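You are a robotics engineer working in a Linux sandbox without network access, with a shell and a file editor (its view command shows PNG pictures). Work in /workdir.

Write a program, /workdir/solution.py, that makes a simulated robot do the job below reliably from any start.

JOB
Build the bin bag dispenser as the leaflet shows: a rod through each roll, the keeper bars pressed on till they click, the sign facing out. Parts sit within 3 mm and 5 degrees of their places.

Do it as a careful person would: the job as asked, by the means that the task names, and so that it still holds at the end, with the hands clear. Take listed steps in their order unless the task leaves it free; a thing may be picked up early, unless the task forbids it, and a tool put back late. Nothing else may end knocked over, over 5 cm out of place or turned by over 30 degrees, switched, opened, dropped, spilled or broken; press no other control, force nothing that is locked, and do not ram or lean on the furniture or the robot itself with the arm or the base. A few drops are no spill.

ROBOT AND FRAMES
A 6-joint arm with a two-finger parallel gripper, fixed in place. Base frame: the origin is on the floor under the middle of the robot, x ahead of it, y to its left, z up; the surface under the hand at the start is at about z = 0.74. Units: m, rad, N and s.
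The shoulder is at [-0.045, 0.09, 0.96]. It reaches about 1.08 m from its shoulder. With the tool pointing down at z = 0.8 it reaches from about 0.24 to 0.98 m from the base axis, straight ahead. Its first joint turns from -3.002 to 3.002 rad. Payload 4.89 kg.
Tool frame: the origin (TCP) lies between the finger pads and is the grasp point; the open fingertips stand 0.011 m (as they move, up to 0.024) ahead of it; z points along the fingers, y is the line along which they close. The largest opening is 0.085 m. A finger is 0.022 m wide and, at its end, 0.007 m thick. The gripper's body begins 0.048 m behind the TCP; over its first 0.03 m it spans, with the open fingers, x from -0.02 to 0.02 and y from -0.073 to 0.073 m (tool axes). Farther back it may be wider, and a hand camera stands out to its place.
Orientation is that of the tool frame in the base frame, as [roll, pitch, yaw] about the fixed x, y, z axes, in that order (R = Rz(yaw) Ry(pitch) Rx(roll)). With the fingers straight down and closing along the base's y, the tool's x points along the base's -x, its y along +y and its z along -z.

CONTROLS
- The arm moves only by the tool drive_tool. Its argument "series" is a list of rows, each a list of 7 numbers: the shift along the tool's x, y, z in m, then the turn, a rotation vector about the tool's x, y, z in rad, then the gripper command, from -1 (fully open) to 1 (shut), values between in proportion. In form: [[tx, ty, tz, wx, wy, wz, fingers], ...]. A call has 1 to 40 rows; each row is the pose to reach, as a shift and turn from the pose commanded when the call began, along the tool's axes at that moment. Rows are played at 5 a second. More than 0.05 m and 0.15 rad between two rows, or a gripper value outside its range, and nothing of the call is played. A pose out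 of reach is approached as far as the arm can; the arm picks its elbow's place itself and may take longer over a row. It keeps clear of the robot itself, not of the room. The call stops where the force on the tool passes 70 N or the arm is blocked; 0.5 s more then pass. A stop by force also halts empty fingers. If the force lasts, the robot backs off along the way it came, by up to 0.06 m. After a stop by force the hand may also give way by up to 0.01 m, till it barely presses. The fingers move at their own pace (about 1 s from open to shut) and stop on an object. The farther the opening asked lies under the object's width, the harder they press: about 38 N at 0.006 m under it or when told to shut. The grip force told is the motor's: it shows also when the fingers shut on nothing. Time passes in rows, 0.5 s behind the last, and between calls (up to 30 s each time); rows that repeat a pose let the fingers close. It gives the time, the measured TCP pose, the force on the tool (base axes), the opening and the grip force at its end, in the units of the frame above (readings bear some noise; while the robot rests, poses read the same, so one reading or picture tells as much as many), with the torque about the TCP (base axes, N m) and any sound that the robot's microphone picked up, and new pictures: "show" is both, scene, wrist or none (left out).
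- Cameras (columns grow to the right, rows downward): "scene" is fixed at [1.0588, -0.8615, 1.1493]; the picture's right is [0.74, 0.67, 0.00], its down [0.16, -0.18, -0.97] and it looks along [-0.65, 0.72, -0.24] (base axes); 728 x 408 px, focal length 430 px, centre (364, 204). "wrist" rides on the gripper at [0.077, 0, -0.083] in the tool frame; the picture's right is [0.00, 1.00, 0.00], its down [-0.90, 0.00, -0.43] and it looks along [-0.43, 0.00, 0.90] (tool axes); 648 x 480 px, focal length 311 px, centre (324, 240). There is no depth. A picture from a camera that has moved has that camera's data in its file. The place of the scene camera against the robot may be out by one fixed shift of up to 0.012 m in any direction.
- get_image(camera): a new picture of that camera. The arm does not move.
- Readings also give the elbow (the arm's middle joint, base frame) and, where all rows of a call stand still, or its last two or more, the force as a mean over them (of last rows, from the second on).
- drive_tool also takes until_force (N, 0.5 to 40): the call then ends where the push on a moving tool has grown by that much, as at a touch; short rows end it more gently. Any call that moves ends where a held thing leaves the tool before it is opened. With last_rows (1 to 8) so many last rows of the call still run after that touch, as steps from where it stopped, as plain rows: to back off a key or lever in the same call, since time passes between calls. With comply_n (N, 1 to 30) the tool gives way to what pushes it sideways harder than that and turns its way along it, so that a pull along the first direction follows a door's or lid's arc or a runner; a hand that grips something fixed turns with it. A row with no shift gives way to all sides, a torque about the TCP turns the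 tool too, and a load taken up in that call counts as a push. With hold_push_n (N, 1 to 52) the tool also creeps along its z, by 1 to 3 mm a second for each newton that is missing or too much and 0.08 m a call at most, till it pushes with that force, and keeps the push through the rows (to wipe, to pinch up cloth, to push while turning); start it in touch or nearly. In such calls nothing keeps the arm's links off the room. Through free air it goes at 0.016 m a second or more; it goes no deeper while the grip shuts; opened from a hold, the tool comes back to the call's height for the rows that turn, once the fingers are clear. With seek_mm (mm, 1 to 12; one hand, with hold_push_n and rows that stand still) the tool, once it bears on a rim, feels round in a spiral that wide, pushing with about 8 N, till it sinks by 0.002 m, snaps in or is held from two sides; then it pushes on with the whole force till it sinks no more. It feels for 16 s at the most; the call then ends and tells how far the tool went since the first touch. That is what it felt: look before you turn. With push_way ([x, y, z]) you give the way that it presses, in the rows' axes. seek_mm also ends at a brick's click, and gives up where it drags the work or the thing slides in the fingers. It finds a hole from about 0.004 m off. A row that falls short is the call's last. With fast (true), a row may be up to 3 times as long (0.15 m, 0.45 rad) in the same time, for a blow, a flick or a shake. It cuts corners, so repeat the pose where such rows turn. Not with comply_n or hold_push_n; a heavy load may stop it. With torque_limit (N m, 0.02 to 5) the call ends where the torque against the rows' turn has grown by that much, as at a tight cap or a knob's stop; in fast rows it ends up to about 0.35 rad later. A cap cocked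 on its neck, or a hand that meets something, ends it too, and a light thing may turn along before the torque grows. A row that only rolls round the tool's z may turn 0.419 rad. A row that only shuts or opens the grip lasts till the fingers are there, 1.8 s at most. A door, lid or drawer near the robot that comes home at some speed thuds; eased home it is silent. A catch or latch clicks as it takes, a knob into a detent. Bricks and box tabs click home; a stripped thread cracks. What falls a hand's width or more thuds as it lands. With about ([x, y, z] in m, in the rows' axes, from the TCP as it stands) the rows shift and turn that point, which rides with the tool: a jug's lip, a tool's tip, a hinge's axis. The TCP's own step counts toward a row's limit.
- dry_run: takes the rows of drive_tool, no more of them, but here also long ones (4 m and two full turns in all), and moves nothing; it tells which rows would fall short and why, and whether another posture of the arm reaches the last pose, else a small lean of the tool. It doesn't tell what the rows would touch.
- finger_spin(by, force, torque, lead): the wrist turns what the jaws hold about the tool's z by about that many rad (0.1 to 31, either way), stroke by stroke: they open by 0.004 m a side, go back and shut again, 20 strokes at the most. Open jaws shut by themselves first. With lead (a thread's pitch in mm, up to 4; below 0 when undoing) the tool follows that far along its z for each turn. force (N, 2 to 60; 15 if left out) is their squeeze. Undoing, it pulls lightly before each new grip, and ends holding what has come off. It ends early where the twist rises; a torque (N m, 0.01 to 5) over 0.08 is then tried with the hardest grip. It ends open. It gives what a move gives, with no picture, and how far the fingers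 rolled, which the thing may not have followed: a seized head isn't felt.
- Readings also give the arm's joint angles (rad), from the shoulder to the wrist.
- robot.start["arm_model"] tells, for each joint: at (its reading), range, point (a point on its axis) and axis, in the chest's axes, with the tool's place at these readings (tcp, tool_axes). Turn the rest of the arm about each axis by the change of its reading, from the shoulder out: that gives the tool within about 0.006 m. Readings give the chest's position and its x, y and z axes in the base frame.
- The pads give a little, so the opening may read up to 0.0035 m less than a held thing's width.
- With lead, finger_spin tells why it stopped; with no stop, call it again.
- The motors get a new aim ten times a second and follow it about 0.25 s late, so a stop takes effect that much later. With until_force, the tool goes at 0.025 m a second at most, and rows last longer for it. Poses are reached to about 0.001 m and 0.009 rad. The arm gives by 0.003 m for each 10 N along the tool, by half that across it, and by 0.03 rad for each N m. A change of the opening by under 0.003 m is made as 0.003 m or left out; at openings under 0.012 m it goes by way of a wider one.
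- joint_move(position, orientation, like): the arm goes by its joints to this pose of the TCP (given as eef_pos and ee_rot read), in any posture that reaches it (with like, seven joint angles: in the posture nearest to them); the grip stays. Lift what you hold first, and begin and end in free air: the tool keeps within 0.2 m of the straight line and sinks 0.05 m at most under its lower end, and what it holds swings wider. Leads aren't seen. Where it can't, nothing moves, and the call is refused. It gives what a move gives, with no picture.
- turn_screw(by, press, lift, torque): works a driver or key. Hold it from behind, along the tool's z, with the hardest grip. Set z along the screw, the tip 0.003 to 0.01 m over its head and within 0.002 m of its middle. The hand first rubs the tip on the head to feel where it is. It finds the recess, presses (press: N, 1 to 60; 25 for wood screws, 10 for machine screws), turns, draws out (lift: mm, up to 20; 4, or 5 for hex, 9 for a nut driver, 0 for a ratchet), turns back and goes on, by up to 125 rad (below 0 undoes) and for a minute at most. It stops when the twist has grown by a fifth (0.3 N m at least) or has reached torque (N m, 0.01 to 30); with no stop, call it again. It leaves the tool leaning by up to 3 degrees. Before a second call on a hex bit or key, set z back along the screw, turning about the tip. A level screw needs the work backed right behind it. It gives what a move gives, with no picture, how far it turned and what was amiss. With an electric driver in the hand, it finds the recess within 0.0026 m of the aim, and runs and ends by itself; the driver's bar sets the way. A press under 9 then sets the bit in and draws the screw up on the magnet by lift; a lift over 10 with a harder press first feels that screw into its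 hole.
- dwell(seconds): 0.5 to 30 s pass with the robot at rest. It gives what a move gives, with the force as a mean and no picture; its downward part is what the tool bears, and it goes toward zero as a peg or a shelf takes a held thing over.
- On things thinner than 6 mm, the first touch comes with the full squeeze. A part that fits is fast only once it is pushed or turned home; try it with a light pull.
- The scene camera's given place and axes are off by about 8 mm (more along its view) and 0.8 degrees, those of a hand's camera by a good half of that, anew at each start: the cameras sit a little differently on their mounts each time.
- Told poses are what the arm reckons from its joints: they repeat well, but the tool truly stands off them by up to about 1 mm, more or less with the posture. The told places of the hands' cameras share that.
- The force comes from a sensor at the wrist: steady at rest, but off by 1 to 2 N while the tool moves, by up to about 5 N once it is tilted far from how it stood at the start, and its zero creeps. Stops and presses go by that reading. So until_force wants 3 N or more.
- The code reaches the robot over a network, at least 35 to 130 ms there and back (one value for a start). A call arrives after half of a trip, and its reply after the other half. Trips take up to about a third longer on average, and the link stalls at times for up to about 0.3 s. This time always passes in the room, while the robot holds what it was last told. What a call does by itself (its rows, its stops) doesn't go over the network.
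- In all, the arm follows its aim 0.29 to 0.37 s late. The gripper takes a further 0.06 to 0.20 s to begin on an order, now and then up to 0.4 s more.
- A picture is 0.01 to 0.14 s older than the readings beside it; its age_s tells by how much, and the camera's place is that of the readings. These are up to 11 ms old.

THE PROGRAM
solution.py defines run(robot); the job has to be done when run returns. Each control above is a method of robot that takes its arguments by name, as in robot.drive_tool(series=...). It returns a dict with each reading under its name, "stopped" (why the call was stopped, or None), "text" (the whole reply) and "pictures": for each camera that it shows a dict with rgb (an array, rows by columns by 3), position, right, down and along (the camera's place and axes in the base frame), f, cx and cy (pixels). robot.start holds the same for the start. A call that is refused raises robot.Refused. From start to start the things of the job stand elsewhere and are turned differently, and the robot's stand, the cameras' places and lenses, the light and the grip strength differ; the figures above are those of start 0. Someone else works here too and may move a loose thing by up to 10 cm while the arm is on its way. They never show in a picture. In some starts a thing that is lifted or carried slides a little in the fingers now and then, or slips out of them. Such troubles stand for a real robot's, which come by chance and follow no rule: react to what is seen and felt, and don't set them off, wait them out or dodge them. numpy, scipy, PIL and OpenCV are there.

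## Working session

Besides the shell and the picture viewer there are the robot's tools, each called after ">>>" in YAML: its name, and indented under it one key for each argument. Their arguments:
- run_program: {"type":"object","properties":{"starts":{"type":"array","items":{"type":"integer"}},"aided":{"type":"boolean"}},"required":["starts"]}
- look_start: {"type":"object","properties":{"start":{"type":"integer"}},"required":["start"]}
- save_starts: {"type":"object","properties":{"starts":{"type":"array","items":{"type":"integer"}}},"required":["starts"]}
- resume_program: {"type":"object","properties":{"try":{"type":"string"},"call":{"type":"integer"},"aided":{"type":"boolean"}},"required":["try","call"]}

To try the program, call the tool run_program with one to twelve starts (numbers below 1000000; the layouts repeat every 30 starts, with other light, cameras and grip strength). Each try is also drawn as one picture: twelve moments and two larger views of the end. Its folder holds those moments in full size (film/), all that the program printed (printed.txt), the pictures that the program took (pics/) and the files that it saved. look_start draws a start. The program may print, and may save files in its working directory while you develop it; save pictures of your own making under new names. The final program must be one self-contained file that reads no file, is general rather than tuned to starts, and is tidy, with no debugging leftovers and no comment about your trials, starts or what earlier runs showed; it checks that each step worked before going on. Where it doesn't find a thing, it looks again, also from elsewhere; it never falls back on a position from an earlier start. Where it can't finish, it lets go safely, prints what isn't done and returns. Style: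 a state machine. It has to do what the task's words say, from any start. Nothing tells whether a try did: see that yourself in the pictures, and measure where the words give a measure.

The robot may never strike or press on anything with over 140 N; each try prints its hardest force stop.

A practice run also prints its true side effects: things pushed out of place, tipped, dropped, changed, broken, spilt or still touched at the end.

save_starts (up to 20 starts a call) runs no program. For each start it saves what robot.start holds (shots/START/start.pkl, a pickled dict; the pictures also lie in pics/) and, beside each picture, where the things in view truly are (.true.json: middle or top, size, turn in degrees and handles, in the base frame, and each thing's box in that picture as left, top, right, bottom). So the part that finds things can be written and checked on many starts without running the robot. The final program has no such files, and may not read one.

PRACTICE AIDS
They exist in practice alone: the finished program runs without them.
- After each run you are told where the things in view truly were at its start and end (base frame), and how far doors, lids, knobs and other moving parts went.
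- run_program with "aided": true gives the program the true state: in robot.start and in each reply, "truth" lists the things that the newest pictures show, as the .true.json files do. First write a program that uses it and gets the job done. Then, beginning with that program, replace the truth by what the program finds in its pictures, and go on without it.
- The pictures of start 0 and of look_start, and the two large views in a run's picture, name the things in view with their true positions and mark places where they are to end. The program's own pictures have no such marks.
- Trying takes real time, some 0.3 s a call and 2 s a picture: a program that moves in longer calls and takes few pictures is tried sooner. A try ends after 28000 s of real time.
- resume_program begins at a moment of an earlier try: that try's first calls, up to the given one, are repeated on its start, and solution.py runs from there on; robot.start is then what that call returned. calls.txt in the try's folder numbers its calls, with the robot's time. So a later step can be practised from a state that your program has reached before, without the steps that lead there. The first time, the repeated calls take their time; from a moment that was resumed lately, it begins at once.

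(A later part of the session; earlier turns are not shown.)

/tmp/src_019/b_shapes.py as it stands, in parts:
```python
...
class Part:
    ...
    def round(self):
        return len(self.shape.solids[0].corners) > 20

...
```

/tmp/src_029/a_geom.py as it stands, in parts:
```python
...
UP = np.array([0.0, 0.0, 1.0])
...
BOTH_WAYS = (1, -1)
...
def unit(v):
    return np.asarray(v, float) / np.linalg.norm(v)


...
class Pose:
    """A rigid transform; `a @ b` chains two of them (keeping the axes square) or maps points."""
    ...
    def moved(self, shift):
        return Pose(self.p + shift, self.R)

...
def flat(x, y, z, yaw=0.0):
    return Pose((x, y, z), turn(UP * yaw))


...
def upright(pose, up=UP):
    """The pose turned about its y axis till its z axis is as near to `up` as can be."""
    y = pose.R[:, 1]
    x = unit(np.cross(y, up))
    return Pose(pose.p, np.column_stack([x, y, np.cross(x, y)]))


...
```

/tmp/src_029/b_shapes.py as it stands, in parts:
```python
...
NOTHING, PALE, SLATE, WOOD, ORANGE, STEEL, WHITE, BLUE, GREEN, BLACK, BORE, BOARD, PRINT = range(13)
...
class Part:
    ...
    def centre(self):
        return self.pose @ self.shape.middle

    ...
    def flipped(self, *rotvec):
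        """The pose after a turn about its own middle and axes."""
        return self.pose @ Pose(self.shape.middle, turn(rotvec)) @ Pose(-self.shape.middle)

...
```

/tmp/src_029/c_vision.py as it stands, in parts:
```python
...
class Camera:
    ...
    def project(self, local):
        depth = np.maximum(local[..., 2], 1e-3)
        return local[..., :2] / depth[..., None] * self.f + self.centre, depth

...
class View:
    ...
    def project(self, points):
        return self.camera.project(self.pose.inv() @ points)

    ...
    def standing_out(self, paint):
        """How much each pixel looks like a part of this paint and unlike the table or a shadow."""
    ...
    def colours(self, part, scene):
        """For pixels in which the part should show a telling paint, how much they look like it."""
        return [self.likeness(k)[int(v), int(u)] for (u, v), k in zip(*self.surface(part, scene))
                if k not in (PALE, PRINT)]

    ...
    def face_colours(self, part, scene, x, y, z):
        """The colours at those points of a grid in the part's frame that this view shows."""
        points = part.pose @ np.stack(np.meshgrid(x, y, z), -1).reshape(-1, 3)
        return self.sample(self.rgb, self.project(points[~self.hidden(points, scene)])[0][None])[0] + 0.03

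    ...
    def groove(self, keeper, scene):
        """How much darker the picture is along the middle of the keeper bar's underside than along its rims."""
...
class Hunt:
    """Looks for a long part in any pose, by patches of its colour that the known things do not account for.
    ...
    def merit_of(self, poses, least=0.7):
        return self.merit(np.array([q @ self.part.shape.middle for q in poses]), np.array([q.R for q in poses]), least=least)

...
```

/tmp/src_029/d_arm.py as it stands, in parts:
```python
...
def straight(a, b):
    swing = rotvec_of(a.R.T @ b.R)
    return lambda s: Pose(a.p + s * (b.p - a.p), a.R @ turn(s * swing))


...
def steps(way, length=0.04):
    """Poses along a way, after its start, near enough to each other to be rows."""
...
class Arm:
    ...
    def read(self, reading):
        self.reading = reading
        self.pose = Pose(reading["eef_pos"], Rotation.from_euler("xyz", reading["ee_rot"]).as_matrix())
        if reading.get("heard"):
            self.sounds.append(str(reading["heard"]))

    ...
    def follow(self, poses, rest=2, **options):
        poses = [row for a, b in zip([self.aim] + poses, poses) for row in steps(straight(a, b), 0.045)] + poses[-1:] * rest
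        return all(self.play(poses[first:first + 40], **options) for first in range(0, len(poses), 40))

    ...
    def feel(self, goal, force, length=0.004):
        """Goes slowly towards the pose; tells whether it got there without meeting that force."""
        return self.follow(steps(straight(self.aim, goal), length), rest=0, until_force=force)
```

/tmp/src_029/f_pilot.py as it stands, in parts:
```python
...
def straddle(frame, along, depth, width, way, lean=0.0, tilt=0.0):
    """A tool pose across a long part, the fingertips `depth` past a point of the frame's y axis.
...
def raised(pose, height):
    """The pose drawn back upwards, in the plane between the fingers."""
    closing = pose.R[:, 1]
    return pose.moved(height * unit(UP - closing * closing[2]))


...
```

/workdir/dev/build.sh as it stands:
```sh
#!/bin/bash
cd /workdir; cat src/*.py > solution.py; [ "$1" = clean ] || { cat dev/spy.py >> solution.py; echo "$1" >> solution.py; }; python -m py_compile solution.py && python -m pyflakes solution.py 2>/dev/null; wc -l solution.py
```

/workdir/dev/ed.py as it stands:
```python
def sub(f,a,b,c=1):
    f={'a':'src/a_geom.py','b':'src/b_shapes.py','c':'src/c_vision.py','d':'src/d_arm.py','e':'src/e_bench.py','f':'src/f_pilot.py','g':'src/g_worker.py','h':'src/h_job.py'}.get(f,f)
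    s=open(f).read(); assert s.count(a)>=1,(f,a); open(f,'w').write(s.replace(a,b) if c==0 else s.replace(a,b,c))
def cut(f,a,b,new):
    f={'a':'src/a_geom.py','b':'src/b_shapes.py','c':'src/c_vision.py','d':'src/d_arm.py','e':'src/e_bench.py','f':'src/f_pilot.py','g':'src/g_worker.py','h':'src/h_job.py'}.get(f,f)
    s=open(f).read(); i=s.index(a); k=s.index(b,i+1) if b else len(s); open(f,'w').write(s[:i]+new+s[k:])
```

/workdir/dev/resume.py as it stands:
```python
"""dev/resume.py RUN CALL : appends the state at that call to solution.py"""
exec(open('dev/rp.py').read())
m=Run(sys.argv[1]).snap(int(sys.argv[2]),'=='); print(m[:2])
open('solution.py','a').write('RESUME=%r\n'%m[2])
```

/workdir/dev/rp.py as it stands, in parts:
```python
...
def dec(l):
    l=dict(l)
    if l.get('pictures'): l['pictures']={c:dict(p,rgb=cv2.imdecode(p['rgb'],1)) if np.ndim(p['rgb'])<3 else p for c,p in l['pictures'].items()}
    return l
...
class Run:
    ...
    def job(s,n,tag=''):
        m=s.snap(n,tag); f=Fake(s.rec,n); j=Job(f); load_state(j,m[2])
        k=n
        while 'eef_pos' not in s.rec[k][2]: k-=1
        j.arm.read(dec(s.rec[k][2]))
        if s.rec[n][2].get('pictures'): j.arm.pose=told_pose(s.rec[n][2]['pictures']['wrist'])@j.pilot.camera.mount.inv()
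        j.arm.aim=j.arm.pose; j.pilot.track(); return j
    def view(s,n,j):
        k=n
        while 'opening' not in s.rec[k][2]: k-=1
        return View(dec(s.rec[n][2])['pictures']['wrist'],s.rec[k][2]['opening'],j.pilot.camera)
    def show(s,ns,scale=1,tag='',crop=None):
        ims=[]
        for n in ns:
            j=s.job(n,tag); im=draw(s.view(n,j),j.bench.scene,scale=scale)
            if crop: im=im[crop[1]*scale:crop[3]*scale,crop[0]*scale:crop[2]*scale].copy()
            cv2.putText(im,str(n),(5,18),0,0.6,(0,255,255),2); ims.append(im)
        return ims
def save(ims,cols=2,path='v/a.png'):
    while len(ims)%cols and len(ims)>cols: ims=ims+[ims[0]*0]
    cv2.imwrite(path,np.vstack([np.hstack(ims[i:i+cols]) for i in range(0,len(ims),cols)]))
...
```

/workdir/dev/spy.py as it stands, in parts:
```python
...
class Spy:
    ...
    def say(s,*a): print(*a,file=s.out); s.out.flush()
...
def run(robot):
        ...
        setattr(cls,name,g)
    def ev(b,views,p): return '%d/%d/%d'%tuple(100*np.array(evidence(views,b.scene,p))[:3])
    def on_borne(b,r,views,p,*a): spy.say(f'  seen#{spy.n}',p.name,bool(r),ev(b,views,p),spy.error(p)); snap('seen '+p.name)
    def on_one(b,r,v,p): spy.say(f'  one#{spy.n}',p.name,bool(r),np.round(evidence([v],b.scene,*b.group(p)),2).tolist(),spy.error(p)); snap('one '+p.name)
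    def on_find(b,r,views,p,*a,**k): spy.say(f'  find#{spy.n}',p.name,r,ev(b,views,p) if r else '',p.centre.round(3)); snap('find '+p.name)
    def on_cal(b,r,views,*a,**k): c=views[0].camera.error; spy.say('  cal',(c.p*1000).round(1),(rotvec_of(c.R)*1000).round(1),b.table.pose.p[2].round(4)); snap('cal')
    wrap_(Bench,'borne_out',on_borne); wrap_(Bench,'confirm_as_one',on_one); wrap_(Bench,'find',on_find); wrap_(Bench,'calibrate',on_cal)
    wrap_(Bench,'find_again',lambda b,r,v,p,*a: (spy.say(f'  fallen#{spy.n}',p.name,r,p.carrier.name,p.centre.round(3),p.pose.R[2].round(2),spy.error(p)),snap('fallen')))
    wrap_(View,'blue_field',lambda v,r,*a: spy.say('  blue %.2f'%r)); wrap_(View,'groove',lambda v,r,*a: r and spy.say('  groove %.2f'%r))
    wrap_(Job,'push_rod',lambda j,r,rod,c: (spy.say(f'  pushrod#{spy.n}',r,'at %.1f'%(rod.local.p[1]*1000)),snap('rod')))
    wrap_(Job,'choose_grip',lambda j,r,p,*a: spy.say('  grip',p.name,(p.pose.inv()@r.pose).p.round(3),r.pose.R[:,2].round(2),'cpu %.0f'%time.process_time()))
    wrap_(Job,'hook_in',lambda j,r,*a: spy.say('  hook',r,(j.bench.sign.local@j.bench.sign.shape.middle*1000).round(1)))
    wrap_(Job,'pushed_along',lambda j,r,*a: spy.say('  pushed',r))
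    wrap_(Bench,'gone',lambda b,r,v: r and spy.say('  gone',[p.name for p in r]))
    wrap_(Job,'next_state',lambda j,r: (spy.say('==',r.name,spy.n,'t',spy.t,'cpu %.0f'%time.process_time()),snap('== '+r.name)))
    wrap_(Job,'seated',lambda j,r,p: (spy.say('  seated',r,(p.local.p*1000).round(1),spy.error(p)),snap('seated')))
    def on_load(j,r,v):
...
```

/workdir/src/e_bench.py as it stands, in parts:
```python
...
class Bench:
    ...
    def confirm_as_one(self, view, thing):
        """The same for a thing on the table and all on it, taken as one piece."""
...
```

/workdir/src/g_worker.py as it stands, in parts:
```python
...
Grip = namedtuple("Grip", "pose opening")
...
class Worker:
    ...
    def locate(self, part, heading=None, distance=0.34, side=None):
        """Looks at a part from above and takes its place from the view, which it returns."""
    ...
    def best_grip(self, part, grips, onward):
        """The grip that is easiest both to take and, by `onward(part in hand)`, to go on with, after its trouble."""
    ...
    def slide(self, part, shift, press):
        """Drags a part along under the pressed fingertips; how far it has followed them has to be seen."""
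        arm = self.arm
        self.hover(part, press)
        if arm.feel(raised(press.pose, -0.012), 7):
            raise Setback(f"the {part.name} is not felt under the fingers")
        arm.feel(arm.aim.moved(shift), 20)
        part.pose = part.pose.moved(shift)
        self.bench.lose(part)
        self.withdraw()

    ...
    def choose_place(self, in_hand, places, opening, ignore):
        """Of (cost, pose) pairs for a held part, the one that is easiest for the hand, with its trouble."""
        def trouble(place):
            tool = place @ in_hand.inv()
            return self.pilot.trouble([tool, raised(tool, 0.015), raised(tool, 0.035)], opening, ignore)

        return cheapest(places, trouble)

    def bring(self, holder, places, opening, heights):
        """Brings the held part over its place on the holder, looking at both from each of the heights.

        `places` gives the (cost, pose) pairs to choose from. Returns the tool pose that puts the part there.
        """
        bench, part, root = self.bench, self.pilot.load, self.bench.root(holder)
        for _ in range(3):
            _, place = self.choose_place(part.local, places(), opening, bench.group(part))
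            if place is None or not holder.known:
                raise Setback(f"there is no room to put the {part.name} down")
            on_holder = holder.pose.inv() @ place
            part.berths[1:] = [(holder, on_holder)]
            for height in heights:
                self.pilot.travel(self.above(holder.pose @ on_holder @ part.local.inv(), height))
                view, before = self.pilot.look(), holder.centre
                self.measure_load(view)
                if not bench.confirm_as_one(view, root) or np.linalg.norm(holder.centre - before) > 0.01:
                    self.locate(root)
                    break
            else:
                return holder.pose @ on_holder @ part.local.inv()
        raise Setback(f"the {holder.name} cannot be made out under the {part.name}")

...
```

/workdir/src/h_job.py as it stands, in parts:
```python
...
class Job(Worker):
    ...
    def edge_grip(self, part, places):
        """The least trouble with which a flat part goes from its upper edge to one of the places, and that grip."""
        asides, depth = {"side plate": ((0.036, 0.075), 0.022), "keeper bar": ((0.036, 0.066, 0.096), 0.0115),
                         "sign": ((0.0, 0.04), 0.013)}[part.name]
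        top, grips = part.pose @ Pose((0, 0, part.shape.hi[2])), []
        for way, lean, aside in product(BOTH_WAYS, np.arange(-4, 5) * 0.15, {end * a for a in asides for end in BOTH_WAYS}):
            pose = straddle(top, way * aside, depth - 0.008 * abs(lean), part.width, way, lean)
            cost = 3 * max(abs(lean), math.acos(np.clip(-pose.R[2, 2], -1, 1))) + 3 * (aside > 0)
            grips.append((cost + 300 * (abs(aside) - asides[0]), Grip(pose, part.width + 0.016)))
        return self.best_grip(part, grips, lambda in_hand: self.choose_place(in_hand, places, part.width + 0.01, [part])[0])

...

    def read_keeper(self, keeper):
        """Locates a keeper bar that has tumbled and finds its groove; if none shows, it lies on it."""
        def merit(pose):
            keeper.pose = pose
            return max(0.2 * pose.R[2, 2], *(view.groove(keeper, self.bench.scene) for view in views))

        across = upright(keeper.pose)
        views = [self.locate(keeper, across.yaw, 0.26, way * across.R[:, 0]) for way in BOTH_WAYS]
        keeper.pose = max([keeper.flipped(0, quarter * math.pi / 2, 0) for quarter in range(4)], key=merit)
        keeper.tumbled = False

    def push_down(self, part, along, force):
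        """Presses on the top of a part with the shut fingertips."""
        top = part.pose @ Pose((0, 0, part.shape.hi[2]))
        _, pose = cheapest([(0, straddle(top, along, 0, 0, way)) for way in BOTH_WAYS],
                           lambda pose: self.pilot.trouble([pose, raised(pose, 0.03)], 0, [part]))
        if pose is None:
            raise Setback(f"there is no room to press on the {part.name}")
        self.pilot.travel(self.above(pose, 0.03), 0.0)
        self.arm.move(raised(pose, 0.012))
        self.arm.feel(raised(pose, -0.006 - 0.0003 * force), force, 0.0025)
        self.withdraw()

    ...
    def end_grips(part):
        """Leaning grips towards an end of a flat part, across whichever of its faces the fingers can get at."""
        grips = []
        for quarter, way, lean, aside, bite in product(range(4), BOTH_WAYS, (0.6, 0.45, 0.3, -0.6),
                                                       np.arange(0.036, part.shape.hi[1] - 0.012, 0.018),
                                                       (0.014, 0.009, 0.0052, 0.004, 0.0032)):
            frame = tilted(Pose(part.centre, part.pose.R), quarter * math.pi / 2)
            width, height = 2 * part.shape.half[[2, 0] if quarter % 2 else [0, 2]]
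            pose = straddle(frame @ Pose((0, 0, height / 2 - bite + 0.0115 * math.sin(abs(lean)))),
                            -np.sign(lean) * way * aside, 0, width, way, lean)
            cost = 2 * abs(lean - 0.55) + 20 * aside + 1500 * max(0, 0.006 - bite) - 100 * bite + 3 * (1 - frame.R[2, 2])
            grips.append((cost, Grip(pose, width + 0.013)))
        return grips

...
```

```bash
cd /workdir && python - <<'E'
exec(open('dev/ed.py').read())
cut('h','        asides, depth = {"side plate"','        return self.best_grip(part, grips, lambda in_hand','''        aside, depth = {"side plate": (0.036, 0.022), "keeper bar": (0.036, 0.0115), "sign": (0.0, 0.013)}[part.name]
        top, grips = part.pose @ Pose((0, 0, part.shape.hi[2])), []
        for way, lean, end in product(BOTH_WAYS, np.arange(-4, 5) * 0.15, (-1, 1)[:1 + bool(aside)]):
            pose = straddle(top, end * way * aside, depth - 0.008 * abs(lean), part.width, way, lean)
            cost = 3 * max(abs(lean), math.acos(np.clip(-pose.R[2, 2], -1, 1))) + 3 * (end > 0)
            grips.append((cost, Grip(pose, part.width + 0.016)))
''')
sub('h','''        for quarter, way, lean, aside, bite in product(range(4), BOTH_WAYS, (0.6, 0.45, 0.3, -0.6),
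                                                       np.arange(0.036, part.shape.hi[1] - 0.012, 0.018),
''','''        for quarter, way, lean, aside, bite in product(range(4), BOTH_WAYS, (0.6, 0.45, 0.3, -0.6), (0.036, 0.054),
''')
sub('g','''        arm.feel(arm.aim.moved(shift), 20)
        part.pose = part.pose.moved(shift)
''','''        arm.follow([arm.aim] * 6 + steps(straight(arm.aim, arm.aim.moved(shift)), 0.005),
                   hold_push_n=7, push_way=(-UP @ arm.aim.R).tolist())
        arm.aim = arm.pose
        part.pose, part.tumbled = part.pose.moved(shift), True
''')
sub('g','arm.feel(raised(press.pose, -0.012), 7)','arm.feel(raised(press.pose, -0.012), 5)')
E
dev/build.sh "ONLY=lambda j,p: p not in j.bench.rolls and p is not j.bench.sign" && python dev/resume.py 21_5 120
```

```text
2618 solution.py
(120, '== KEEPER')
```

>>> resume_program:
  try: "021_start5"
  call: 120
  aided: true

```text
start 5: the program ran to its end; ended at 840 s after 327 calls; force stops 0; side effects: none; picture: runs/032_start5/film.png
truly, at the start (base frame, m): dispenser base middle [0.564, 0.43, 0.752], turned -43.0 degrees; side plate middle [0.668, 0.322, 0.779], turned -45.0 degrees; side plate middle [0.7, 0.29, 0.779], turned -45.0 degrees; rod middle [0.368, 0.63, 0.76], turned -33.0 degrees; black bag roll middle [0.254, 0.512, 0.822], turned -140.0 degrees; rod middle [0.402, 0.609, 0.76], turned -33.0 degrees; green bag roll middle [0.496, 0.802, 0.822], turned 87.0 degrees; rod middle [0.436, 0.587, 0.76], turned -33.0 degrees; blue bag roll middle [0.257, 0.698, 0.822], turned -73.0 degrees; colour sign middle [0.732, 0.258, 0.764], turned -135.0 degrees; keeper bar middle [0.781, 0.208, 0.748], turned -48.0 degrees; keeper bar middle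 [0.841, 0.124, 0.748], turned -75.0 degrees; slide clicker middle [0.124, 0.76, 0.749], turned -49.0 degrees; travel mouse middle [0.039, 0.81, 0.754], turned -40.0 degrees; notepad middle [0.219, 0.849, 0.75], turned -35.0 degrees; rod rest middle [0.403, 0.608, 0.751], turned 57.0 degrees
truly, at the end (base frame, m): dispenser base middle [0.564, 0.43, 0.752], turned -43.0 degrees; side plate middle [0.64, 0.372, 0.781], turned -43.0 degrees; side plate middle [0.502, 0.502, 0.781], turned -44.0 degrees; rod middle [0.368, 0.63, 0.76], turned -33.0 degrees; black bag roll middle [0.254, 0.512, 0.822], turned -140.0 degrees; rod middle [0.402, 0.609, 0.76], turned -33.0 degrees; green bag roll middle [0.496, 0.802, 0.822], turned 87.0 degrees; rod middle [0.436, 0.587, 0.76], turned -33.0 degrees; blue bag roll middle [0.257, 0.698, 0.822], turned -73.0 degrees; colour sign middle [0.734, 0.256, 0.764], turned -135.0 degrees; keeper bar middle [0.589, 0.28, 0.751], turned 135.0 degrees; keeper bar middle [0.841, 0.124, 0.748], turned -75.0 degrees; plate rack middle [0.702, 0.288, 0.75], turned -45.0 degrees; dispenser leaflet middle [0.744, 0.627, 0.873], turned -50.0 degrees
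Setback while trying to stand a fallen part on its end: there is no room to take the keeper bar.
Setback while trying to press a keeper bar on: the keeper bar does not go home.
Setback while trying to press a keeper bar on: the keeper bar does not go home.
Setback while trying to press a keeper bar on: the keeper bar does not go home.
Setback while trying to press a keeper bar on: the keeper bar does not go home.
Setback while trying to stand a fallen part on its end: the plate rack cannot be made out under the keeper bar.
Setback while trying to press a keeper bar on: the keeper bar does not go home.
Not done: blue roll, green roll, black roll, keeper bar, keeper bar, sign.
```

```bash
cd /workdir && ALL=1 dev/lg 32_5 | cut -c1-150 | sed -n '10,66p'; dev/lg 32_5 | grep -E "groove|^!!|^==|grip|fallen" | cut -c1-120; awk '/def groove/,/def standing_out/' src/c_vision.py | head -30
```

```text
!! there is no room to take the keeper bar
    .7 t=262.8 36r  [0.668, 0.3265, 0.8372] F[-0.7, -0.2, 0.8] o=0.0
  one#8 keeper bar False [0.93, 0.0, 0.94] err [-0.4, 1.3, 0.1] tilt 90
    .9 t=268.6 23r  [0.7054, 0.3722, 0.9935] F[-0.6, 0.0, -0.1] o=0.0851
  seen#10 keeper bar True 100/60/96 err [-0.3, 0.4, 0.1] tilt 90
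    .11 t=274.2 23r  [0.6691, 0.3265, 0.8369] F[-0.5, 0.0, 0.9] o=0.0
  one#12 keeper bar False [0.96, 0.0, 0.94] err [-0.3, 0.4, 0.1] tilt 90
    .13 t=278.7 19r 5 [0.6555, 0.3385, 0.7792] F[-0.3, 0.1, 1.9] o=0.0 TOUCH 18
    .14 t=285.3 29r  [0.588, 0.2674, 0.7793] F[2.9, 3.1, 6.7] o=0.0
    .15 t=286.6 3r  [0.5929, 0.2607, 0.8056] F[-0.4, 0.2, 0.0] o=0.0
    .16 t=288.1 4r  [0.5991, 0.2553, 0.8349] F[-0.6, 0.0, -0.1] o=0.0
    .17 t=289.2 1r  [0.5991, 0.2554, 0.8349] F[-0.5, 0.3, 0.0] o=0.01
    .18 t=290.5 3r  [0.6055, 0.2484, 0.8637] F[-0.4, 0.3, 0.4] o=0.01
    .19 t=292.0 4r  [0.6122, 0.2423, 0.8927] F[-0.3, -0.1, 0.1] o=0.01
    .20 t=295.8 15r  [0.5348, 0.3531, 1.0454] F[0.2, -0.2, -0.6] o=0.0851
    .22 t=299.4 14r  [0.4971, 0.233, 1.0453] F[0.8, 0.0, -0.9] o=0.0851
    .24 t=303.1 14r  [0.6151, 0.1864, 1.0457] F[-0.4, 0.1, 0.6] o=0.0851
    .26 t=311.2 36r  [0.6558, 0.3078, 1.0458] F[-1.1, -0.3, 0.3] o=0.0851
  find#27 keeper bar True 100/84/74 [0.587 0.277 0.748]
  fallen#27 keeper bar True table [0.587 0.277 0.748] [0. 0. 1.] err [-0.7, 1.1, 0.1] tilt 90
== KEEPER 27 t 311.2 cpu 9
    .28 t=321.5 26r  [0.6133, 0.4661, 0.9976] F[-0.4, -0.1, -0.1] o=0.0851
  seen#29 base True 100/84/98 err [0.3, -1.2, -0.2] tilt 0
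    .30 t=327.9 25r  [0.4458, 0.3113, 0.85] F[0.9, -0.3, -1.2] o=0.0851
  seen#31 keeper bar True 97/100/87 err [-1.3, 1.3, 0.1] tilt 90
    .32 t=331.8 13r  [0.6183, 0.2475, 0.9195] F[-0.9, 0.0, 0.5] o=0.0851
  seen#33 keeper bar True 100/100/67 err [-0.8, 1.2, 0.1] tilt 90
  groove 0.12
  groove 0.11
  groove 0.04
  groove -0.09
    .34 t=335.7 14r  [0.5566, 0.2454, 0.8317] F[0.6, -0.2, -0.3] o=0.0326
  one#35 keeper bar True [0.91, 0.73, 0.99] err [-0.5, 0.7, 0.1] tilt 90
    .36 t=337.4 4r  [0.5561, 0.2461, 0.8009] F[0.4, -0.8, -0.4] o=0.0326
    .37 t=339.7 8r 7 [0.557, 0.2462, 0.7706] F[0.4, -0.5, 0.1] o=0.0326
    .38 t=341.2 1r  [0.557, 0.2461, 0.7707] F[0.6, -0.3, 0.4] o=0.0166
    .39 t=342.5 3r  [0.557, 0.2461, 0.801] F[0.6, -0.5, -0.9] o=0.0166
    .40 t=344.0 4r  [0.557, 0.2464, 0.8309] F[0.4, -0.6, -1.3] o=0.0166
  load#41 keeper bar 98/66/89 [-28.5, 0.8, 38.8] pitch -26.2 slope 0.5 err [-0.8, 2.0, 0.3] tilt 90
    .42 t=346.9 6r  [0.6096, 0.3389, 0.9439] F[0.8, -0.7, -1.3] o=0.0166
  load#43 keeper bar 98/60/88 [-28.5, 0.8, 39.0] pitch -26.2 slope 0.2 err [-0.3, 2.0, 0.1] tilt 90
  one#43 base True [0.94, 0.92, 0.98] err [0.3, -1.4, -0.2] tilt 0
    .44 t=349.9 5r  [0.6088, 0.3395, 0.8565] F[0.7, -0.2, -0.8] o=0.0166
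  load#45 keeper bar 98/60/85 [-28.6, 0.8, 38.9] pitch -26.1 slope 0.2 err [-0.1, 1.6, 0.1] tilt 90
  one#45 base True [0.92, 0.88, 0.97] err [0.3, -2.5, -0.2] tilt 0
    .46 t=352.5 3r  [0.609, 0.338, 0.8479] F[0.3, -0.5, -0.8] o=0.0166
    .47 t=355.0 13r 30 [0.6086, 0.3379, 0.8446] F[1.0, -0.5, 0.8] o=0.0166 TOUCH 10
  load#48 keeper bar 100/46/84 [-28.8, 0.7, 38.8] pitch -27.1 slope 0.3 err [-0.4, 1.6, 0.8] tilt 90
    .49 t=357.6 4r  [0.6083, 0.3381, 0.8551] F[0.5, -0.1, -1.5] o=0.0166
    .50 t=358.9 3r  [0.6074, 0.3373, 0.8549] F[0.8, -0.4, -1.1] o=0.0166
  load#51 keeper bar 96/60/85 [-28.6, 0.8, 39.2] pitch -27.3 slope 0.2 err [-0.2, 1.5, -0.3] tilt 89
  one#51 base True [0.91, 0.88, 0.97] err [0.2, -1.9, -0.2] tilt 0
    .52 t=361.5 3r  [0.608, 0.3378, 0.847] F[0.4, -0.6, -0.4] o=0.0166
    .53 t=363.9 13r 30 [0.6084, 0.3376, 0.8442] F[0.7, 0.0, 1.0] o=0.0166 TOUCH 9
  load#54 keeper bar 96/46/83 [-27.9, 0.7, 39.5] pitch -28.5 slope 0.2 err [-0.4, 1.9, 0.4] tilt 90
    .55 t=366.4 4r  [0.6083, 0.3377, 0.8546] F[0.6, -0.5, -1.3] o=0.0166
    .56 t=367.7 3r  [0.6085, 0.338, 0.8549] F[0.4, -0.3, -0.8] o=0.0166
== KEEPER 0 t 0 cpu 0
  groove 0.06
  groove -0.01
!! there is no room to take the keeper bar
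  fallen#27 keeper bar True table [0.587 0.277 0.748] [0. 0. 1.] err [-0.7, 1.1, 0.1] tilt 90
== KEEPER 27 t 311.2 cpu 9
  groove 0.12
  groove 0.11
  groove 0.04
  groove -0.09
!! the keeper bar does not go home
== KEEPER 82 t 404.5 cpu 27
!! the keeper bar does not go home
  fallen#135 keeper bar True table [0.587 0.279 0.748] [0. 0. 1.] err [0.4, 0.7, -2.9] tilt 115
== KEEPER 135 t 493.1 cpu 43
!! the keeper bar does not go home
== KEEPER 188 t 573.4 cpu 55
!! the keeper bar does not go home
  fallen#241 keeper bar True heap [0.59  0.277 0.752] [-0.57 -0.   -0.82] err [0.1, 0.8, -0.7] tilt 58
== KEEPER 241 t 659.3 cpu 69
  groove -0.03
  groove 0.06
  groove -0.08
  grip keeper bar [-0.     0.05   0.038] [ 0.04  0.75 -0.67] cpu 72
!! the plate rack cannot be made out under the keeper bar
== KEEPER 272 t 741.6 cpu 75
!! the keeper bar does not go home
  fallen#325 keeper bar True heap [0.59  0.279 0.751] [0.6 0.  0.8] err [-1.3, 0.5, 0.9] tilt 55
== KEEPER 325 t 833.5 cpu 95
    def groove(self, keeper, scene):
        """How much darker the picture is along the middle of the keeper bar's underside than along its rims."""
        left, middle, right = (self.face_colours(keeper, scene, x, np.linspace(-0.09, 0.09, 40), 0)[:, 0]
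                               for x in (-0.0058, 0, 0.0058))
        facing = unit(keeper.centre - self.pose.p) @ keeper.pose.R[:, 2]
        if facing < 0.3 or min(map(len, (left, middle, right))) < 8:
            return 0.0
        return 1 - np.median(middle) / min(np.median(left), np.median(right))


class Freedom:
    """The motions open to a part, and how far each is expected to go.

    `spread` has six entries: shifts along, then turns about, the axes of `frame`.
    """

    def __init__(self, part, spread, frame=None):
        self.part, self.spread = part, np.array(spread, float)
        self.offset = part.pose.inv() @ (frame or part.pose)
        self.free = np.flatnonzero(self.spread)
        self.moved = np.zeros(6)

    def rates(self, points, pull):
        frame = self.part.pose @ self.offset
        return np.hstack([pull @ frame.R, np.cross(points - frame.p, pull) @ frame.R])[:, self.free]

    def step(self, values):
        change = np.zeros(6)
        change[self.free] = values
        self.moved += change
```

```bash
cd /workdir && cat > /tmp/t3.py <<'E'
exec(open('dev/rp.py').read())
R=Run('32_5'); ims=[]
for n in (31,33,41,48):
    j=R.job(n); v=R.view(n,j); k=min(j.bench.keepers,key=lambda k:np.linalg.norm(k.centre-(0.59,0.28,0.78)))
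    c=v.project(k.centre[None])[0][0]; rgb=dec(R.rec[n][2])['pictures']['wrist']['rgb']
    x0=int(np.clip(c[0]-160,0,648-320)); y0=int(np.clip(c[1]-100,0,480-200))
    ims.append(cv2.resize(np.ascontiguousarray(rgb[y0:y0+200,x0:x0+320,::-1]),None,fx=2.4,fy=2.4,interpolation=cv2.INTER_CUBIC))
save(ims,2)
E
python /tmp/t3.py; awk '/def face_colours/,/def blue_field/' src/c_vision.py
```

```text
    def face_colours(self, part, scene, x, y, z):
        """The colours at those points of a grid in the part's frame that this view shows."""
        points = part.pose @ np.stack(np.meshgrid(x, y, z), -1).reshape(-1, 3)
        return self.sample(self.rgb, self.project(points[~self.hidden(points, scene)])[0][None])[0] + 0.03

    def blue_field(self, sign, scene):
```

View /workdir/v/a.png

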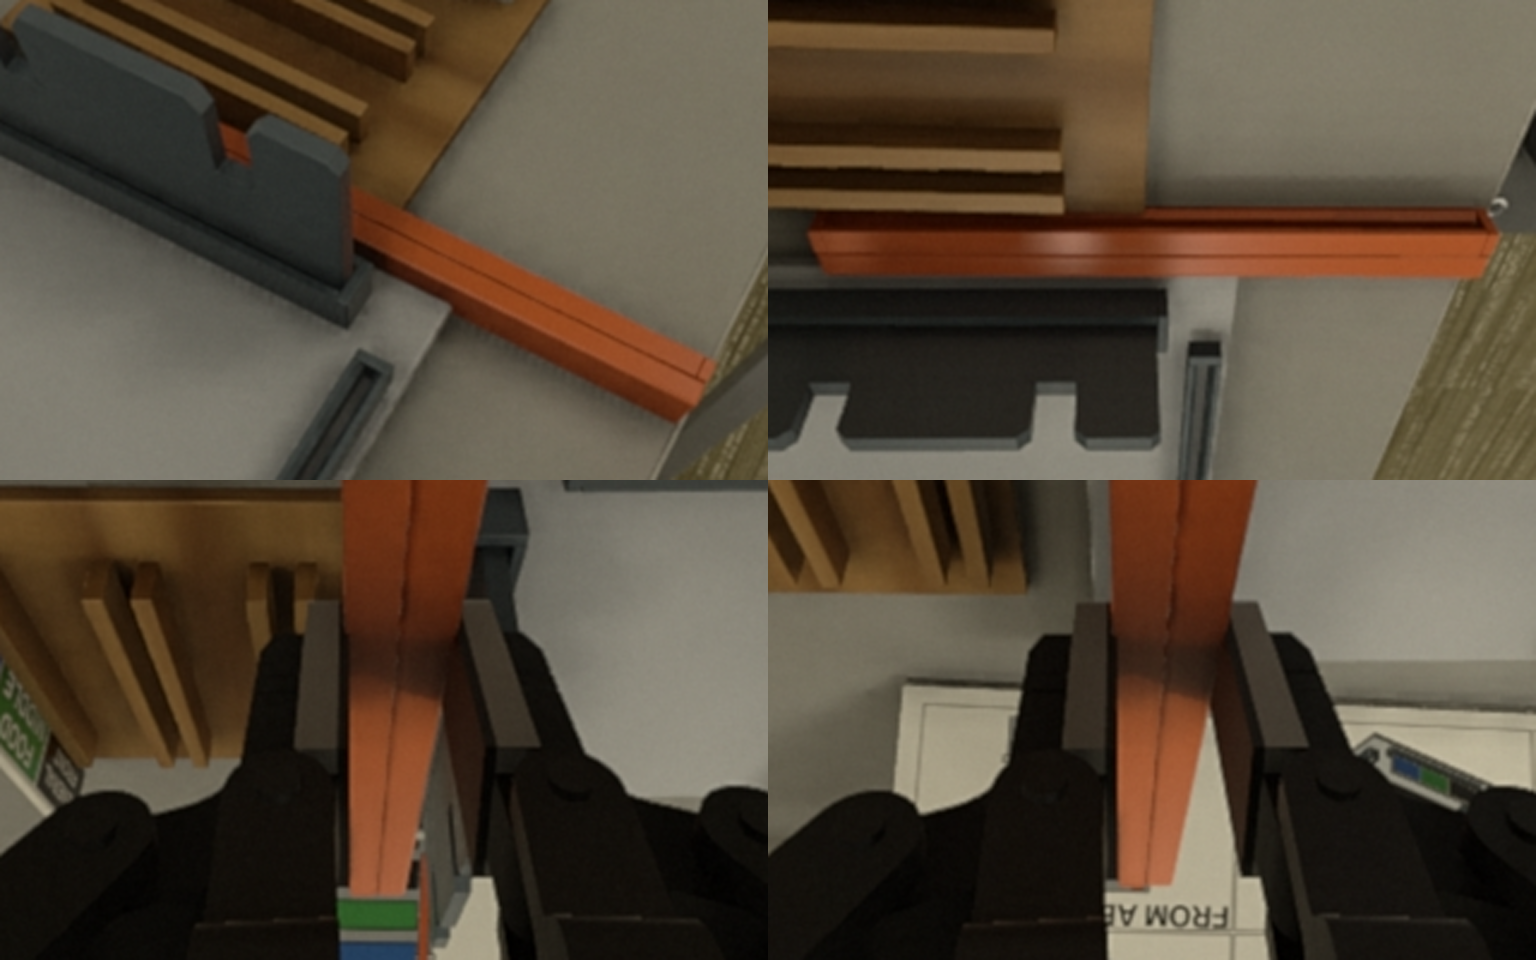

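```bash
cd /workdir && cat > /tmp/t3.py <<'E'
exec(open('dev/rp.py').read())
def dip(v,k,scene,q):
    before=k.local; k.pose=k.flipped(0,q*math.pi/2,0)
    facing=unit(k.centre-v.pose.p)@k.pose.R[:,2]
    cols=[v.face_colours(k,scene,x,np.linspace(-0.09,0.09,40),0)[:,0] for x in np.linspace(-0.0075,0.0075,21)]
    up=k.pose.R[2,2]; k.local=before
    if facing<0.2 or min(map(len,cols))<8: return None
    p=np.array([np.median(c) for c in cols]); rims=np.minimum(np.maximum.accumulate(p),np.maximum.accumulate(p[::-1])[::-1])
    px=facing*0.016*311/np.linalg.norm(k.centre-v.pose.p)
    return 'n_z%+d px%2.0f dip %.2f mean %.2f'%(round(-up),px,(1-p/rims)[4:-4].max(),(1-p/rims)[4:-4].mean())
import re
for r in ('31_5','32_5','21_5','27_29','22_14','28_24','28_7','28_22','28_25'):
    R=Run(r); cnt=0
    for n,tag,_ in R.models:
        if tag=='seen keeper bar' and cnt<(7 if r in('31_5','32_5') else 2) and R.rec[n][2].get('pictures'):
            j=R.job(n,'seen keeper'); v=R.view(n,j)
            k=min((k for k in j.bench.keepers if k.known),key=lambda k:np.linalg.norm(v.project(k.centre[None])[0][0]-(324,150)))
            ts=[t for t in R.rec[n][2].get('truth') or [] if t['name']=='keeper bar']
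            t=min(ts,key=lambda t:np.linalg.norm(k.centre-t['centre']))['tilt'] if ts else None
            print(r,n,'tilt',t,[d for q in range(4) if (d:=dip(v,k,j.bench.scene,q))]); cnt+=1
E
python /tmp/t3.py
```

```text
31_5 4 tilt 90 []
31_5 6 tilt 90 ['n_z+1 px16 dip 0.01 mean 0.00']
31_5 10 tilt 90 ['n_z+1 px15 dip 0.02 mean 0.00']
31_5 31 tilt 90 ['n_z+1 px15 dip 0.02 mean 0.00']
31_5 35 tilt 90 ['n_z+1 px15 dip 0.02 mean 0.00']
31_5 56 tilt 90 ['n_z+1 px15 dip 0.02 mean 0.00']
31_5 121 tilt 90 ['n_z+1 px15 dip 0.03 mean 0.01']
32_5 4 tilt 90 []
32_5 6 tilt 90 ['n_z+1 px16 dip 0.06 mean 0.01']
32_5 10 tilt 90 ['n_z+1 px15 dip 0.04 mean 0.01']
32_5 31 tilt 90 ['n_z+1 px16 dip 0.11 mean 0.03', 'n_z+0 px10 dip 0.04 mean 0.00']
32_5 33 tilt 90 ['n_z+0 px11 dip 0.47 mean 0.24', 'n_z+1 px16 dip 0.09 mean 0.02']
32_5 139 tilt 115 ['n_z+1 px15 dip 0.02 mean 0.00']
32_5 247 tilt 58 ['n_z+1 px10 dip 0.02 mean 0.00', 'n_z+1 px16 dip 0.03 mean 0.01']
21_5 100 tilt 0 ['n_z+1 px15 dip 0.00 mean 0.00']
21_5 124 tilt 90 []
27_29 304 tilt 0 ['n_z+1 px14 dip 0.00 mean 0.00']
27_29 326 tilt 0 ['n_z+1 px16 dip 0.00 mean 0.00', 'n_z+0 px11 dip 0.00 mean 0.00']
22_14 312 tilt 0 ['n_z+1 px14 dip 0.00 mean 0.00']
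22_14 334 tilt 0 ['n_z+1 px15 dip 0.01 mean 0.00', 'n_z+0 px11 dip 0.00 mean 0.00']
28_24 382 tilt 0 ['n_z+1 px15 dip 0.00 mean 0.00']
28_24 403 tilt 0 ['n_z+1 px15 dip 0.00 mean 0.00']
28_7 345 tilt 0 ['n_z+1 px15 dip 0.00 mean 0.00']
28_7 366 tilt 0 ['n_z+1 px15 dip 0.00 mean 0.00']
28_22 393 tilt 0 ['n_z+1 px14 dip 0.00 mean 0.00']
28_22 414 tilt 0 ['n_z+1 px14 dip 0.00 mean 0.00']
28_25 356 tilt 0 ['n_z+1 px15 dip 0.00 mean 0.00']
28_25 377 tilt 0 ['n_z+1 px15 dip 0.00 mean 0.00']
```

```bash
cd /workdir && python - <<'E'
exec(open('dev/ed.py').read())
cut('c','    def groove(self, keeper, scene):','class Freedom:','''    def groove(self, keeper, scene):
        """How much darker than its rims a line along the keeper bar's underside is; None if that does not show."""
        strips = [self.face_colours(keeper, scene, x, np.linspace(-0.09, 0.09, 40), 0)[:, 0]
                  for x in np.linspace(-0.0075, 0.0075, 21)]
        if unit(keeper.centre - self.pose.p) @ keeper.pose.R[:, 2] < 0.3 or min(map(len, strips)) < 8:
            return None
        profile = np.array([np.median(strip) for strip in strips])
        rims = np.minimum(np.maximum.accumulate(profile), np.maximum.accumulate(profile[::-1])[::-1])
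        return (1 - profile / rims)[4:-4].max()


''')
cut('h','    def read_keeper(self, keeper):','    def push_down','''    def read_keeper(self, keeper):
        """Locates a keeper bar that has tumbled, and finds which way up it is.

        Its underside has the dark groove, its sides a faint seam, and its top is plain.
        """
        def line(pose, unseen):
            keeper.pose = pose
            lines = [view.groove(keeper, self.bench.scene) for view in views]
            return max((depth for depth in lines if depth is not None), default=unseen)

        across = upright(keeper.pose)
        views = [self.locate(keeper, across.yaw, 0.26, way * across.R[:, 0]) for way in BOTH_WAYS]
        poses = [keeper.flipped(0, quarter * math.pi / 2, 0) for quarter in range(4)]
        merits = [line(pose, 0.15) - line(poses[k - 2], 0.0) + 0.015 * pose.R[2, 2] for k, pose in enumerate(poses)]
        keeper.pose = poses[np.argmax(merits)]

''')
sub('dev/spy.py',"r and spy.say('  groove %.2f'%r)","r is not None and spy.say('  groove %.2f'%r)")
E
grep -n "tumbled" src/*.py
```

```text
src/b_shapes.py:236:        self.lost, self.tumbled = False, False
src/e_bench.py:147:            part.tumbled = True
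src/e_bench.py:151:            rod.tumbled |= rod.carrier is part
src/e_bench.py:198:        part.lost, part.tumbled = in_berth is None, part.tumbled or not in_berth
src/g_worker.py:227:        part.pose, part.tumbled = part.pose.moved(shift), True
src/h_job.py:67:            if rod and abs(rod.local.p[1]) < 0.002 and not rod.tumbled:
src/h_job.py:158:        elif part in self.bench.keepers and part.tumbled:
src/h_job.py:271:        """Locates a keeper bar that has tumbled, and finds which way up it is.
src/h_job.py:300:        if sign.carrier is base and sign.tumbled:
src/h_job.py:315:                    sign.tumbled = False
src/h_job.py:553:        rod.tumbled = False
src/h_job.py:570:        for side in (first, -first)[:1 + rod.tumbled]:
src/h_job.py:576:        rod.tumbled = False
src/h_job.py:594:        margins = (0.06, 0.04, 0.025, 0.012) if rod.tumbled else (0.025, 0.012) if out > 0.005 else (0.012, 0.007)
src/h_job.py:601:            rod.pose, rod.tumbled = centred @ Pose((0, stroke[0], 0)), True
```

```bash
cd /workdir && python - <<'E'
exec(open('dev/ed.py').read())
sub('h','elif part in self.bench.keepers and part.tumbled:','elif part in self.bench.keepers and part.tumbled and not part.on_end:')
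E
dev/lg 32_5 241 272 | grep -E "one#|load#" | cut -c1-130; awk '/^def evidence/,/^def fit/' src/c_vision.py | head -40; awk '/    def colours/,/    def face_colours/' src/c_vision.py | head -30
```

```text
  one#253 keeper bar True [0.99, 0.7, 0.98] err [1.3, 1.0, -0.9] tilt 58
  load#259 keeper bar 82/66/81 [-25.3, 0.7, 53.3] pitch -34.3 slope 0.7 err [0.4, 0.2, 0.5] tilt 59
  load#261 keeper bar 82/80/96 [-25.6, 1.0, 54.3] pitch -34.2 slope 89.8 err [1.4, -1.5, 0.0] tilt 90
  one#261 plate rack False [0.0, 0.0, 0.98] err [-2.8, -1.0, -0.2] tilt 0
  load#265 keeper bar 83/93/95 [-25.7, 1.1, 54.5] pitch -34.2 slope 89.9 err [1.9, -1.7, 0.2] tilt 90
  one#265 plate rack False [0.0, 0.0, 0.97] err [0.0, -0.6, -0.2] tilt 0
  load#269 keeper bar 83/86/96 [-25.9, 1.1, 54.7] pitch -34.2 slope 89.8 err [1.6, -2.1, 0.0] tilt 90
  one#269 plate rack False [0.0, 0.0, 0.97] err [-0.1, -0.6, -0.2] tilt 0
def evidence(views, scene, *parts, slack=1.3):
    """The shares of the parts' side edges, end edges and surface that the views bear out."""
    hits, endwise, colours = [], [], []
    for view, part in product(views, parts):
        edges = Edges(view, part, scene, slack + 1.7)
        shift, trust = edges.strongest()
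        hits.append((trust > 0.2) & (np.abs(shift) < slack))
        endwise.append(edges.endwise)
        colours += view.colours(part, scene)
    hits, endwise = np.concatenate(hits), np.concatenate(endwise)
    sides = hits[~endwise] if (~endwise).sum() >= 8 else hits
    return Evidence(sides.sum() / max(len(sides), 8), hits[endwise].sum() / max(endwise.sum(), 3),
                    sum(colours) / max(len(colours), 10))


def search(views, parts, centre, reach, yaws, count):
    """Where on the table the parts, moved as one, match the pictures' colours best.

    Returns motions that map present poses to found ones, the best first.
    """
    cell = 0.004
    frame = flat(*parts[0].centre[:2], 0, parts[0].pose.yaw)
    corners = frame.inv() @ np.vstack([p.pose @ p.shape.corners for p in parts])
    size = int(np.linalg.norm(corners[:, :2], axis=1).max() / cell) + 4
    line = np.arange(-size, size + 0.1, 0.5) * cell
    spots = np.stack(np.meshgrid(line, line, [2.0]), -1).reshape(-1, 3)
    depth, paint, _ = cast(parts, frame @ spots, np.tile(-UP, (len(spots), 1)))
    away, nearest = distance_transform_edt((paint == NOTHING).reshape(len(line), -1), return_indices=True)
    spots[:, 2] = 2.0 - depth.reshape(away.shape)[tuple(nearest)].ravel()
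    rim = ((away > 2) & (away < 7)).ravel()
    use = ((paint != NOTHING) | rim) & (paint != STEEL) & (paint != PRINT)
    spots, paint = spots[use], paint[use]
    zone = (spots[:, 1] > corners[:, 1].max() - 0.015) * 1 - (spots[:, 1] < corners[:, 1].min() + 0.015)
    telling = set(paint) - {NOTHING, PALE, WHITE, BORE}
    unlike = {view: 1 - np.max([view.likeness(k) for k in telling], axis=0) for view in views}

    line = np.arange(-size - int(reach / cell), size + int(reach / cell) + 1) * cell
    ground = np.stack(np.meshgrid(line + centre[0], line + centre[1]), -1)
    tier, layers = np.round(spots[:, 2] / max(0.01, np.ptp(spots[:, 2]) / 8)), []
    for kind, height in sorted(set(zip(paint, tier))):
    def colours(self, part, scene):
        """For pixels in which the part should show a telling paint, how much they look like it."""
        return [self.likeness(k)[int(v), int(u)] for (u, v), k in zip(*self.surface(part, scene))
                if k not in (PALE, PRINT)]

    def favour(self, part, scene, rival):
        """Of the pixels that tell the part's pose from a rival one, the share that speaks for the rival."""
        twin, paint = Part(part.name, part.shape, local=rival), part.shape.paints[0]
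        others = [p for p in scene if p is not part]
        pixels = np.vstack([self.surface(p, others)[0] for p in (part, twin)])
        first, second = (cast(others + [p], self.pose.p, self.rays(pixels))[1] == paint for p in (part, twin))
        alike = self.sample(self.likeness(paint), pixels[None])[0]
        return np.where(second, alike, 1 - alike)[first != second].sum() / max((first != second).sum(), 10)

    def hidden(self, points, scene):
        """Which of the points are out of the picture or behind something."""
        sight = points - self.pose.p
        lengths = np.linalg.norm(sight, axis=1)
        return ~self.shows(self.project(points)[0]) | (cast(scene, self.pose.p, sight / lengths[:, None])[0] < lengths - 0.004)

    def face_colours(self, part, scene, x, y, z):
```

```bash
cd /workdir && python dev/rp.py 32_5 259 261
```

```text
(no output)
```

View /workdir/v/a.png

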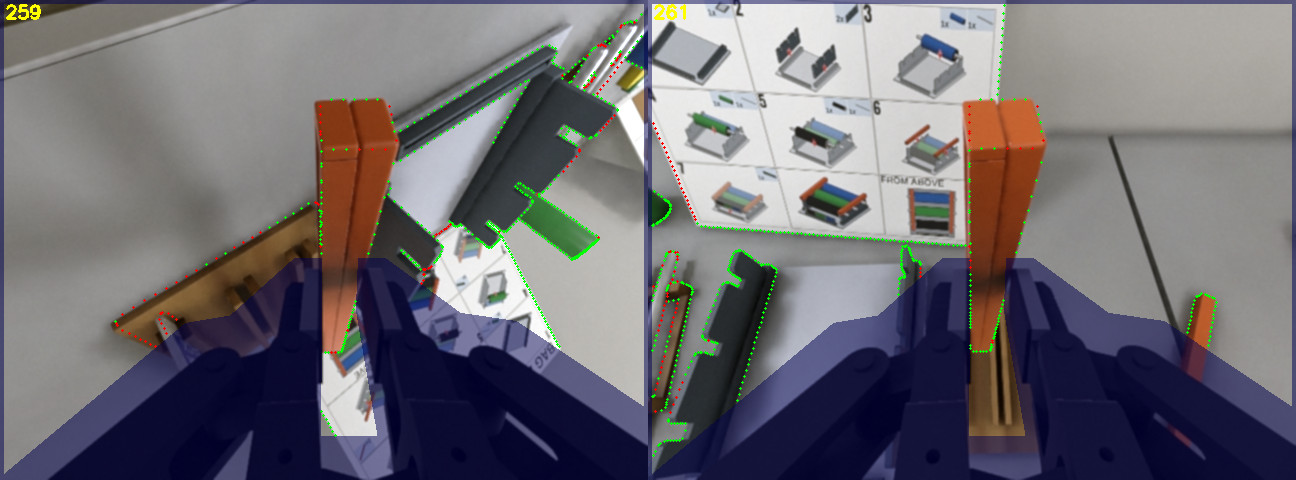

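```bash
cd /workdir && python - <<'E'
exec(open('dev/ed.py').read())
sub('g','''        for _ in range(3):
            _, place = self.choose_place(part.local''','''        for just_located in (False, True, True):
            _, place = self.choose_place(part.local''')
sub('g','''                if not bench.confirm_as_one(view, root) or np.linalg.norm(holder.centre - before) > 0.01:
''','''                there = bench.confirm_as_one(view, root)
                if just_located and not there:          # the fingers may hide its edges
                    there = np.mean(view.colours(root, bench.scene) or [1]) > 0.8
                if not there or np.linalg.norm(holder.centre - before) > 0.01:
''')
E
cat > /tmp/t3.py <<'E'
exec(open('dev/rp.py').read())
R=Run('29_17'); j=R.job(137,'fallen'); b=j.bench
rod=next(r for r in b.rods if r.lost)
ns=[n for n in range(129,146) if R.rec[n][2].get('pictures')]; print(ns)
views=[R.view(n,j) for n in ns]
t=min((t for n in ns for t in R.rec[n][2]['truth'] if t['name']=='rod'),key=lambda t:np.linalg.norm(np.array(t['centre'])-(0.537,0.418,0.746))); print(t['centre'],t['yaw'],t['tilt'])
for k in (slice(0,4),slice(4,8)):
    h=Hunt(views[k],b.scene,rod)
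    for off in (0,90):
        tp=flat(*t['centre'],math.radians(t['yaw']+off)); print('true merit',off,h.merit_of([tp]).round(2),[Hunt([v],b.scene,rod).merit_of([tp])[0].round(2) for v in views[k]])
    ps=h.poses(rod.centre,0.22,5); print([(p.p.round(3),h.merit_of([p])[0].round(2)) for p in ps])
ims=[]
for n,v in list(zip(ns,views))[:4]:
    rgb=dec(R.rec[n][2])['pictures']['wrist']['rgb']; a=(np.clip(v.standing_out(STEEL),0,1)*255).astype(np.uint8)
    ims+=[np.ascontiguousarray(rgb[:330,:,::-1]),cv2.cvtColor(a[:330],cv2.COLOR_GRAY2BGR)]
save(ims,2)
E
python /tmp/t3.py; awk '/    def standing_out/,/    def surface/' src/c_vision.py | head -24
```

```text
[131, 133, 135, 137, 139, 141, 143, 145]
[0.537, 0.418, 0.746] -46.0 90
true merit 0 [0.22] [np.float64(0.01), np.float64(0.0), np.float64(0.53), np.float64(0.33)]
true merit 90 [-0.01] [np.float64(-0.0), np.float64(-0.02), np.float64(-0.01), np.float64(-0.01)]
[(array([0.54 , 0.373, 0.883]), np.float64(0.19)), (array([0.543, 0.42 , 0.758]), np.float64(0.16)), (array([0.489, 0.36 , 0.784]), np.float64(0.14)), (array([0.487, 0.358, 0.795]), np.float64(0.12)), (array([0.644, 0.541, 0.793]), np.float64(0.13))]
true merit 0 [0.29] [np.float64(0.07), np.float64(0.06), np.float64(0.53), np.float64(0.52)]
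true merit 90 [-0.01] [np.float64(0.0), np.float64(-0.0), np.float64(-0.03), np.float64(-0.02)]
[(array([0.54 , 0.416, 0.751]), np.float64(0.28)), (array([0.5  , 0.343, 0.838]), np.float64(0.15)), (array([0.635, 0.577, 0.84 ]), np.float64(0.12)), (array([0.534, 0.667, 0.851]), np.float64(0.11)), (array([0.588, 0.479, 0.766]), np.float64(0.12))]
    def standing_out(self, paint):
        """How much each pixel looks like a part of this paint and unlike the table or a shadow."""
        light = self.shades[0]

        def lighter(size):
            return light / (cv2.morphologyEx(light, cv2.MORPH_OPEN, np.ones((size, size), np.uint8)) + 0.02)

        if paint == STEEL:
            glint = between(lighter(9), 1.2, 99, 0.2) * between(light, 1.3, 99, 0.3)
            return cv2.dilate(glint * self.likeness(STEEL), np.ones((2, 2), np.uint8))
        if paint == WHITE:
            white = self.likeness(WHITE) * between(lighter(55), 1.08, 99, 0.1) * between(light, 1.15, 99, 0.15)
            return np.max([white] + [self.likeness(k) for k in (BLUE, GREEN, BLACK)], axis=0)
        return self.within(*PLAIN_SLATE) if paint == SLATE else self.likeness(paint)

    @staticmethod
    def sample(image, pixels):
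        """Values of an image at pixels given as rows of points."""
        if not pixels.size:
            return np.zeros(pixels.shape[:2] + image.shape[2:])
        pixels = pixels.astype(np.float32)
        return cv2.remap(image, pixels[..., 0], pixels[..., 1], cv2.INTER_LINEAR)

    def shows(self, pixels):
```

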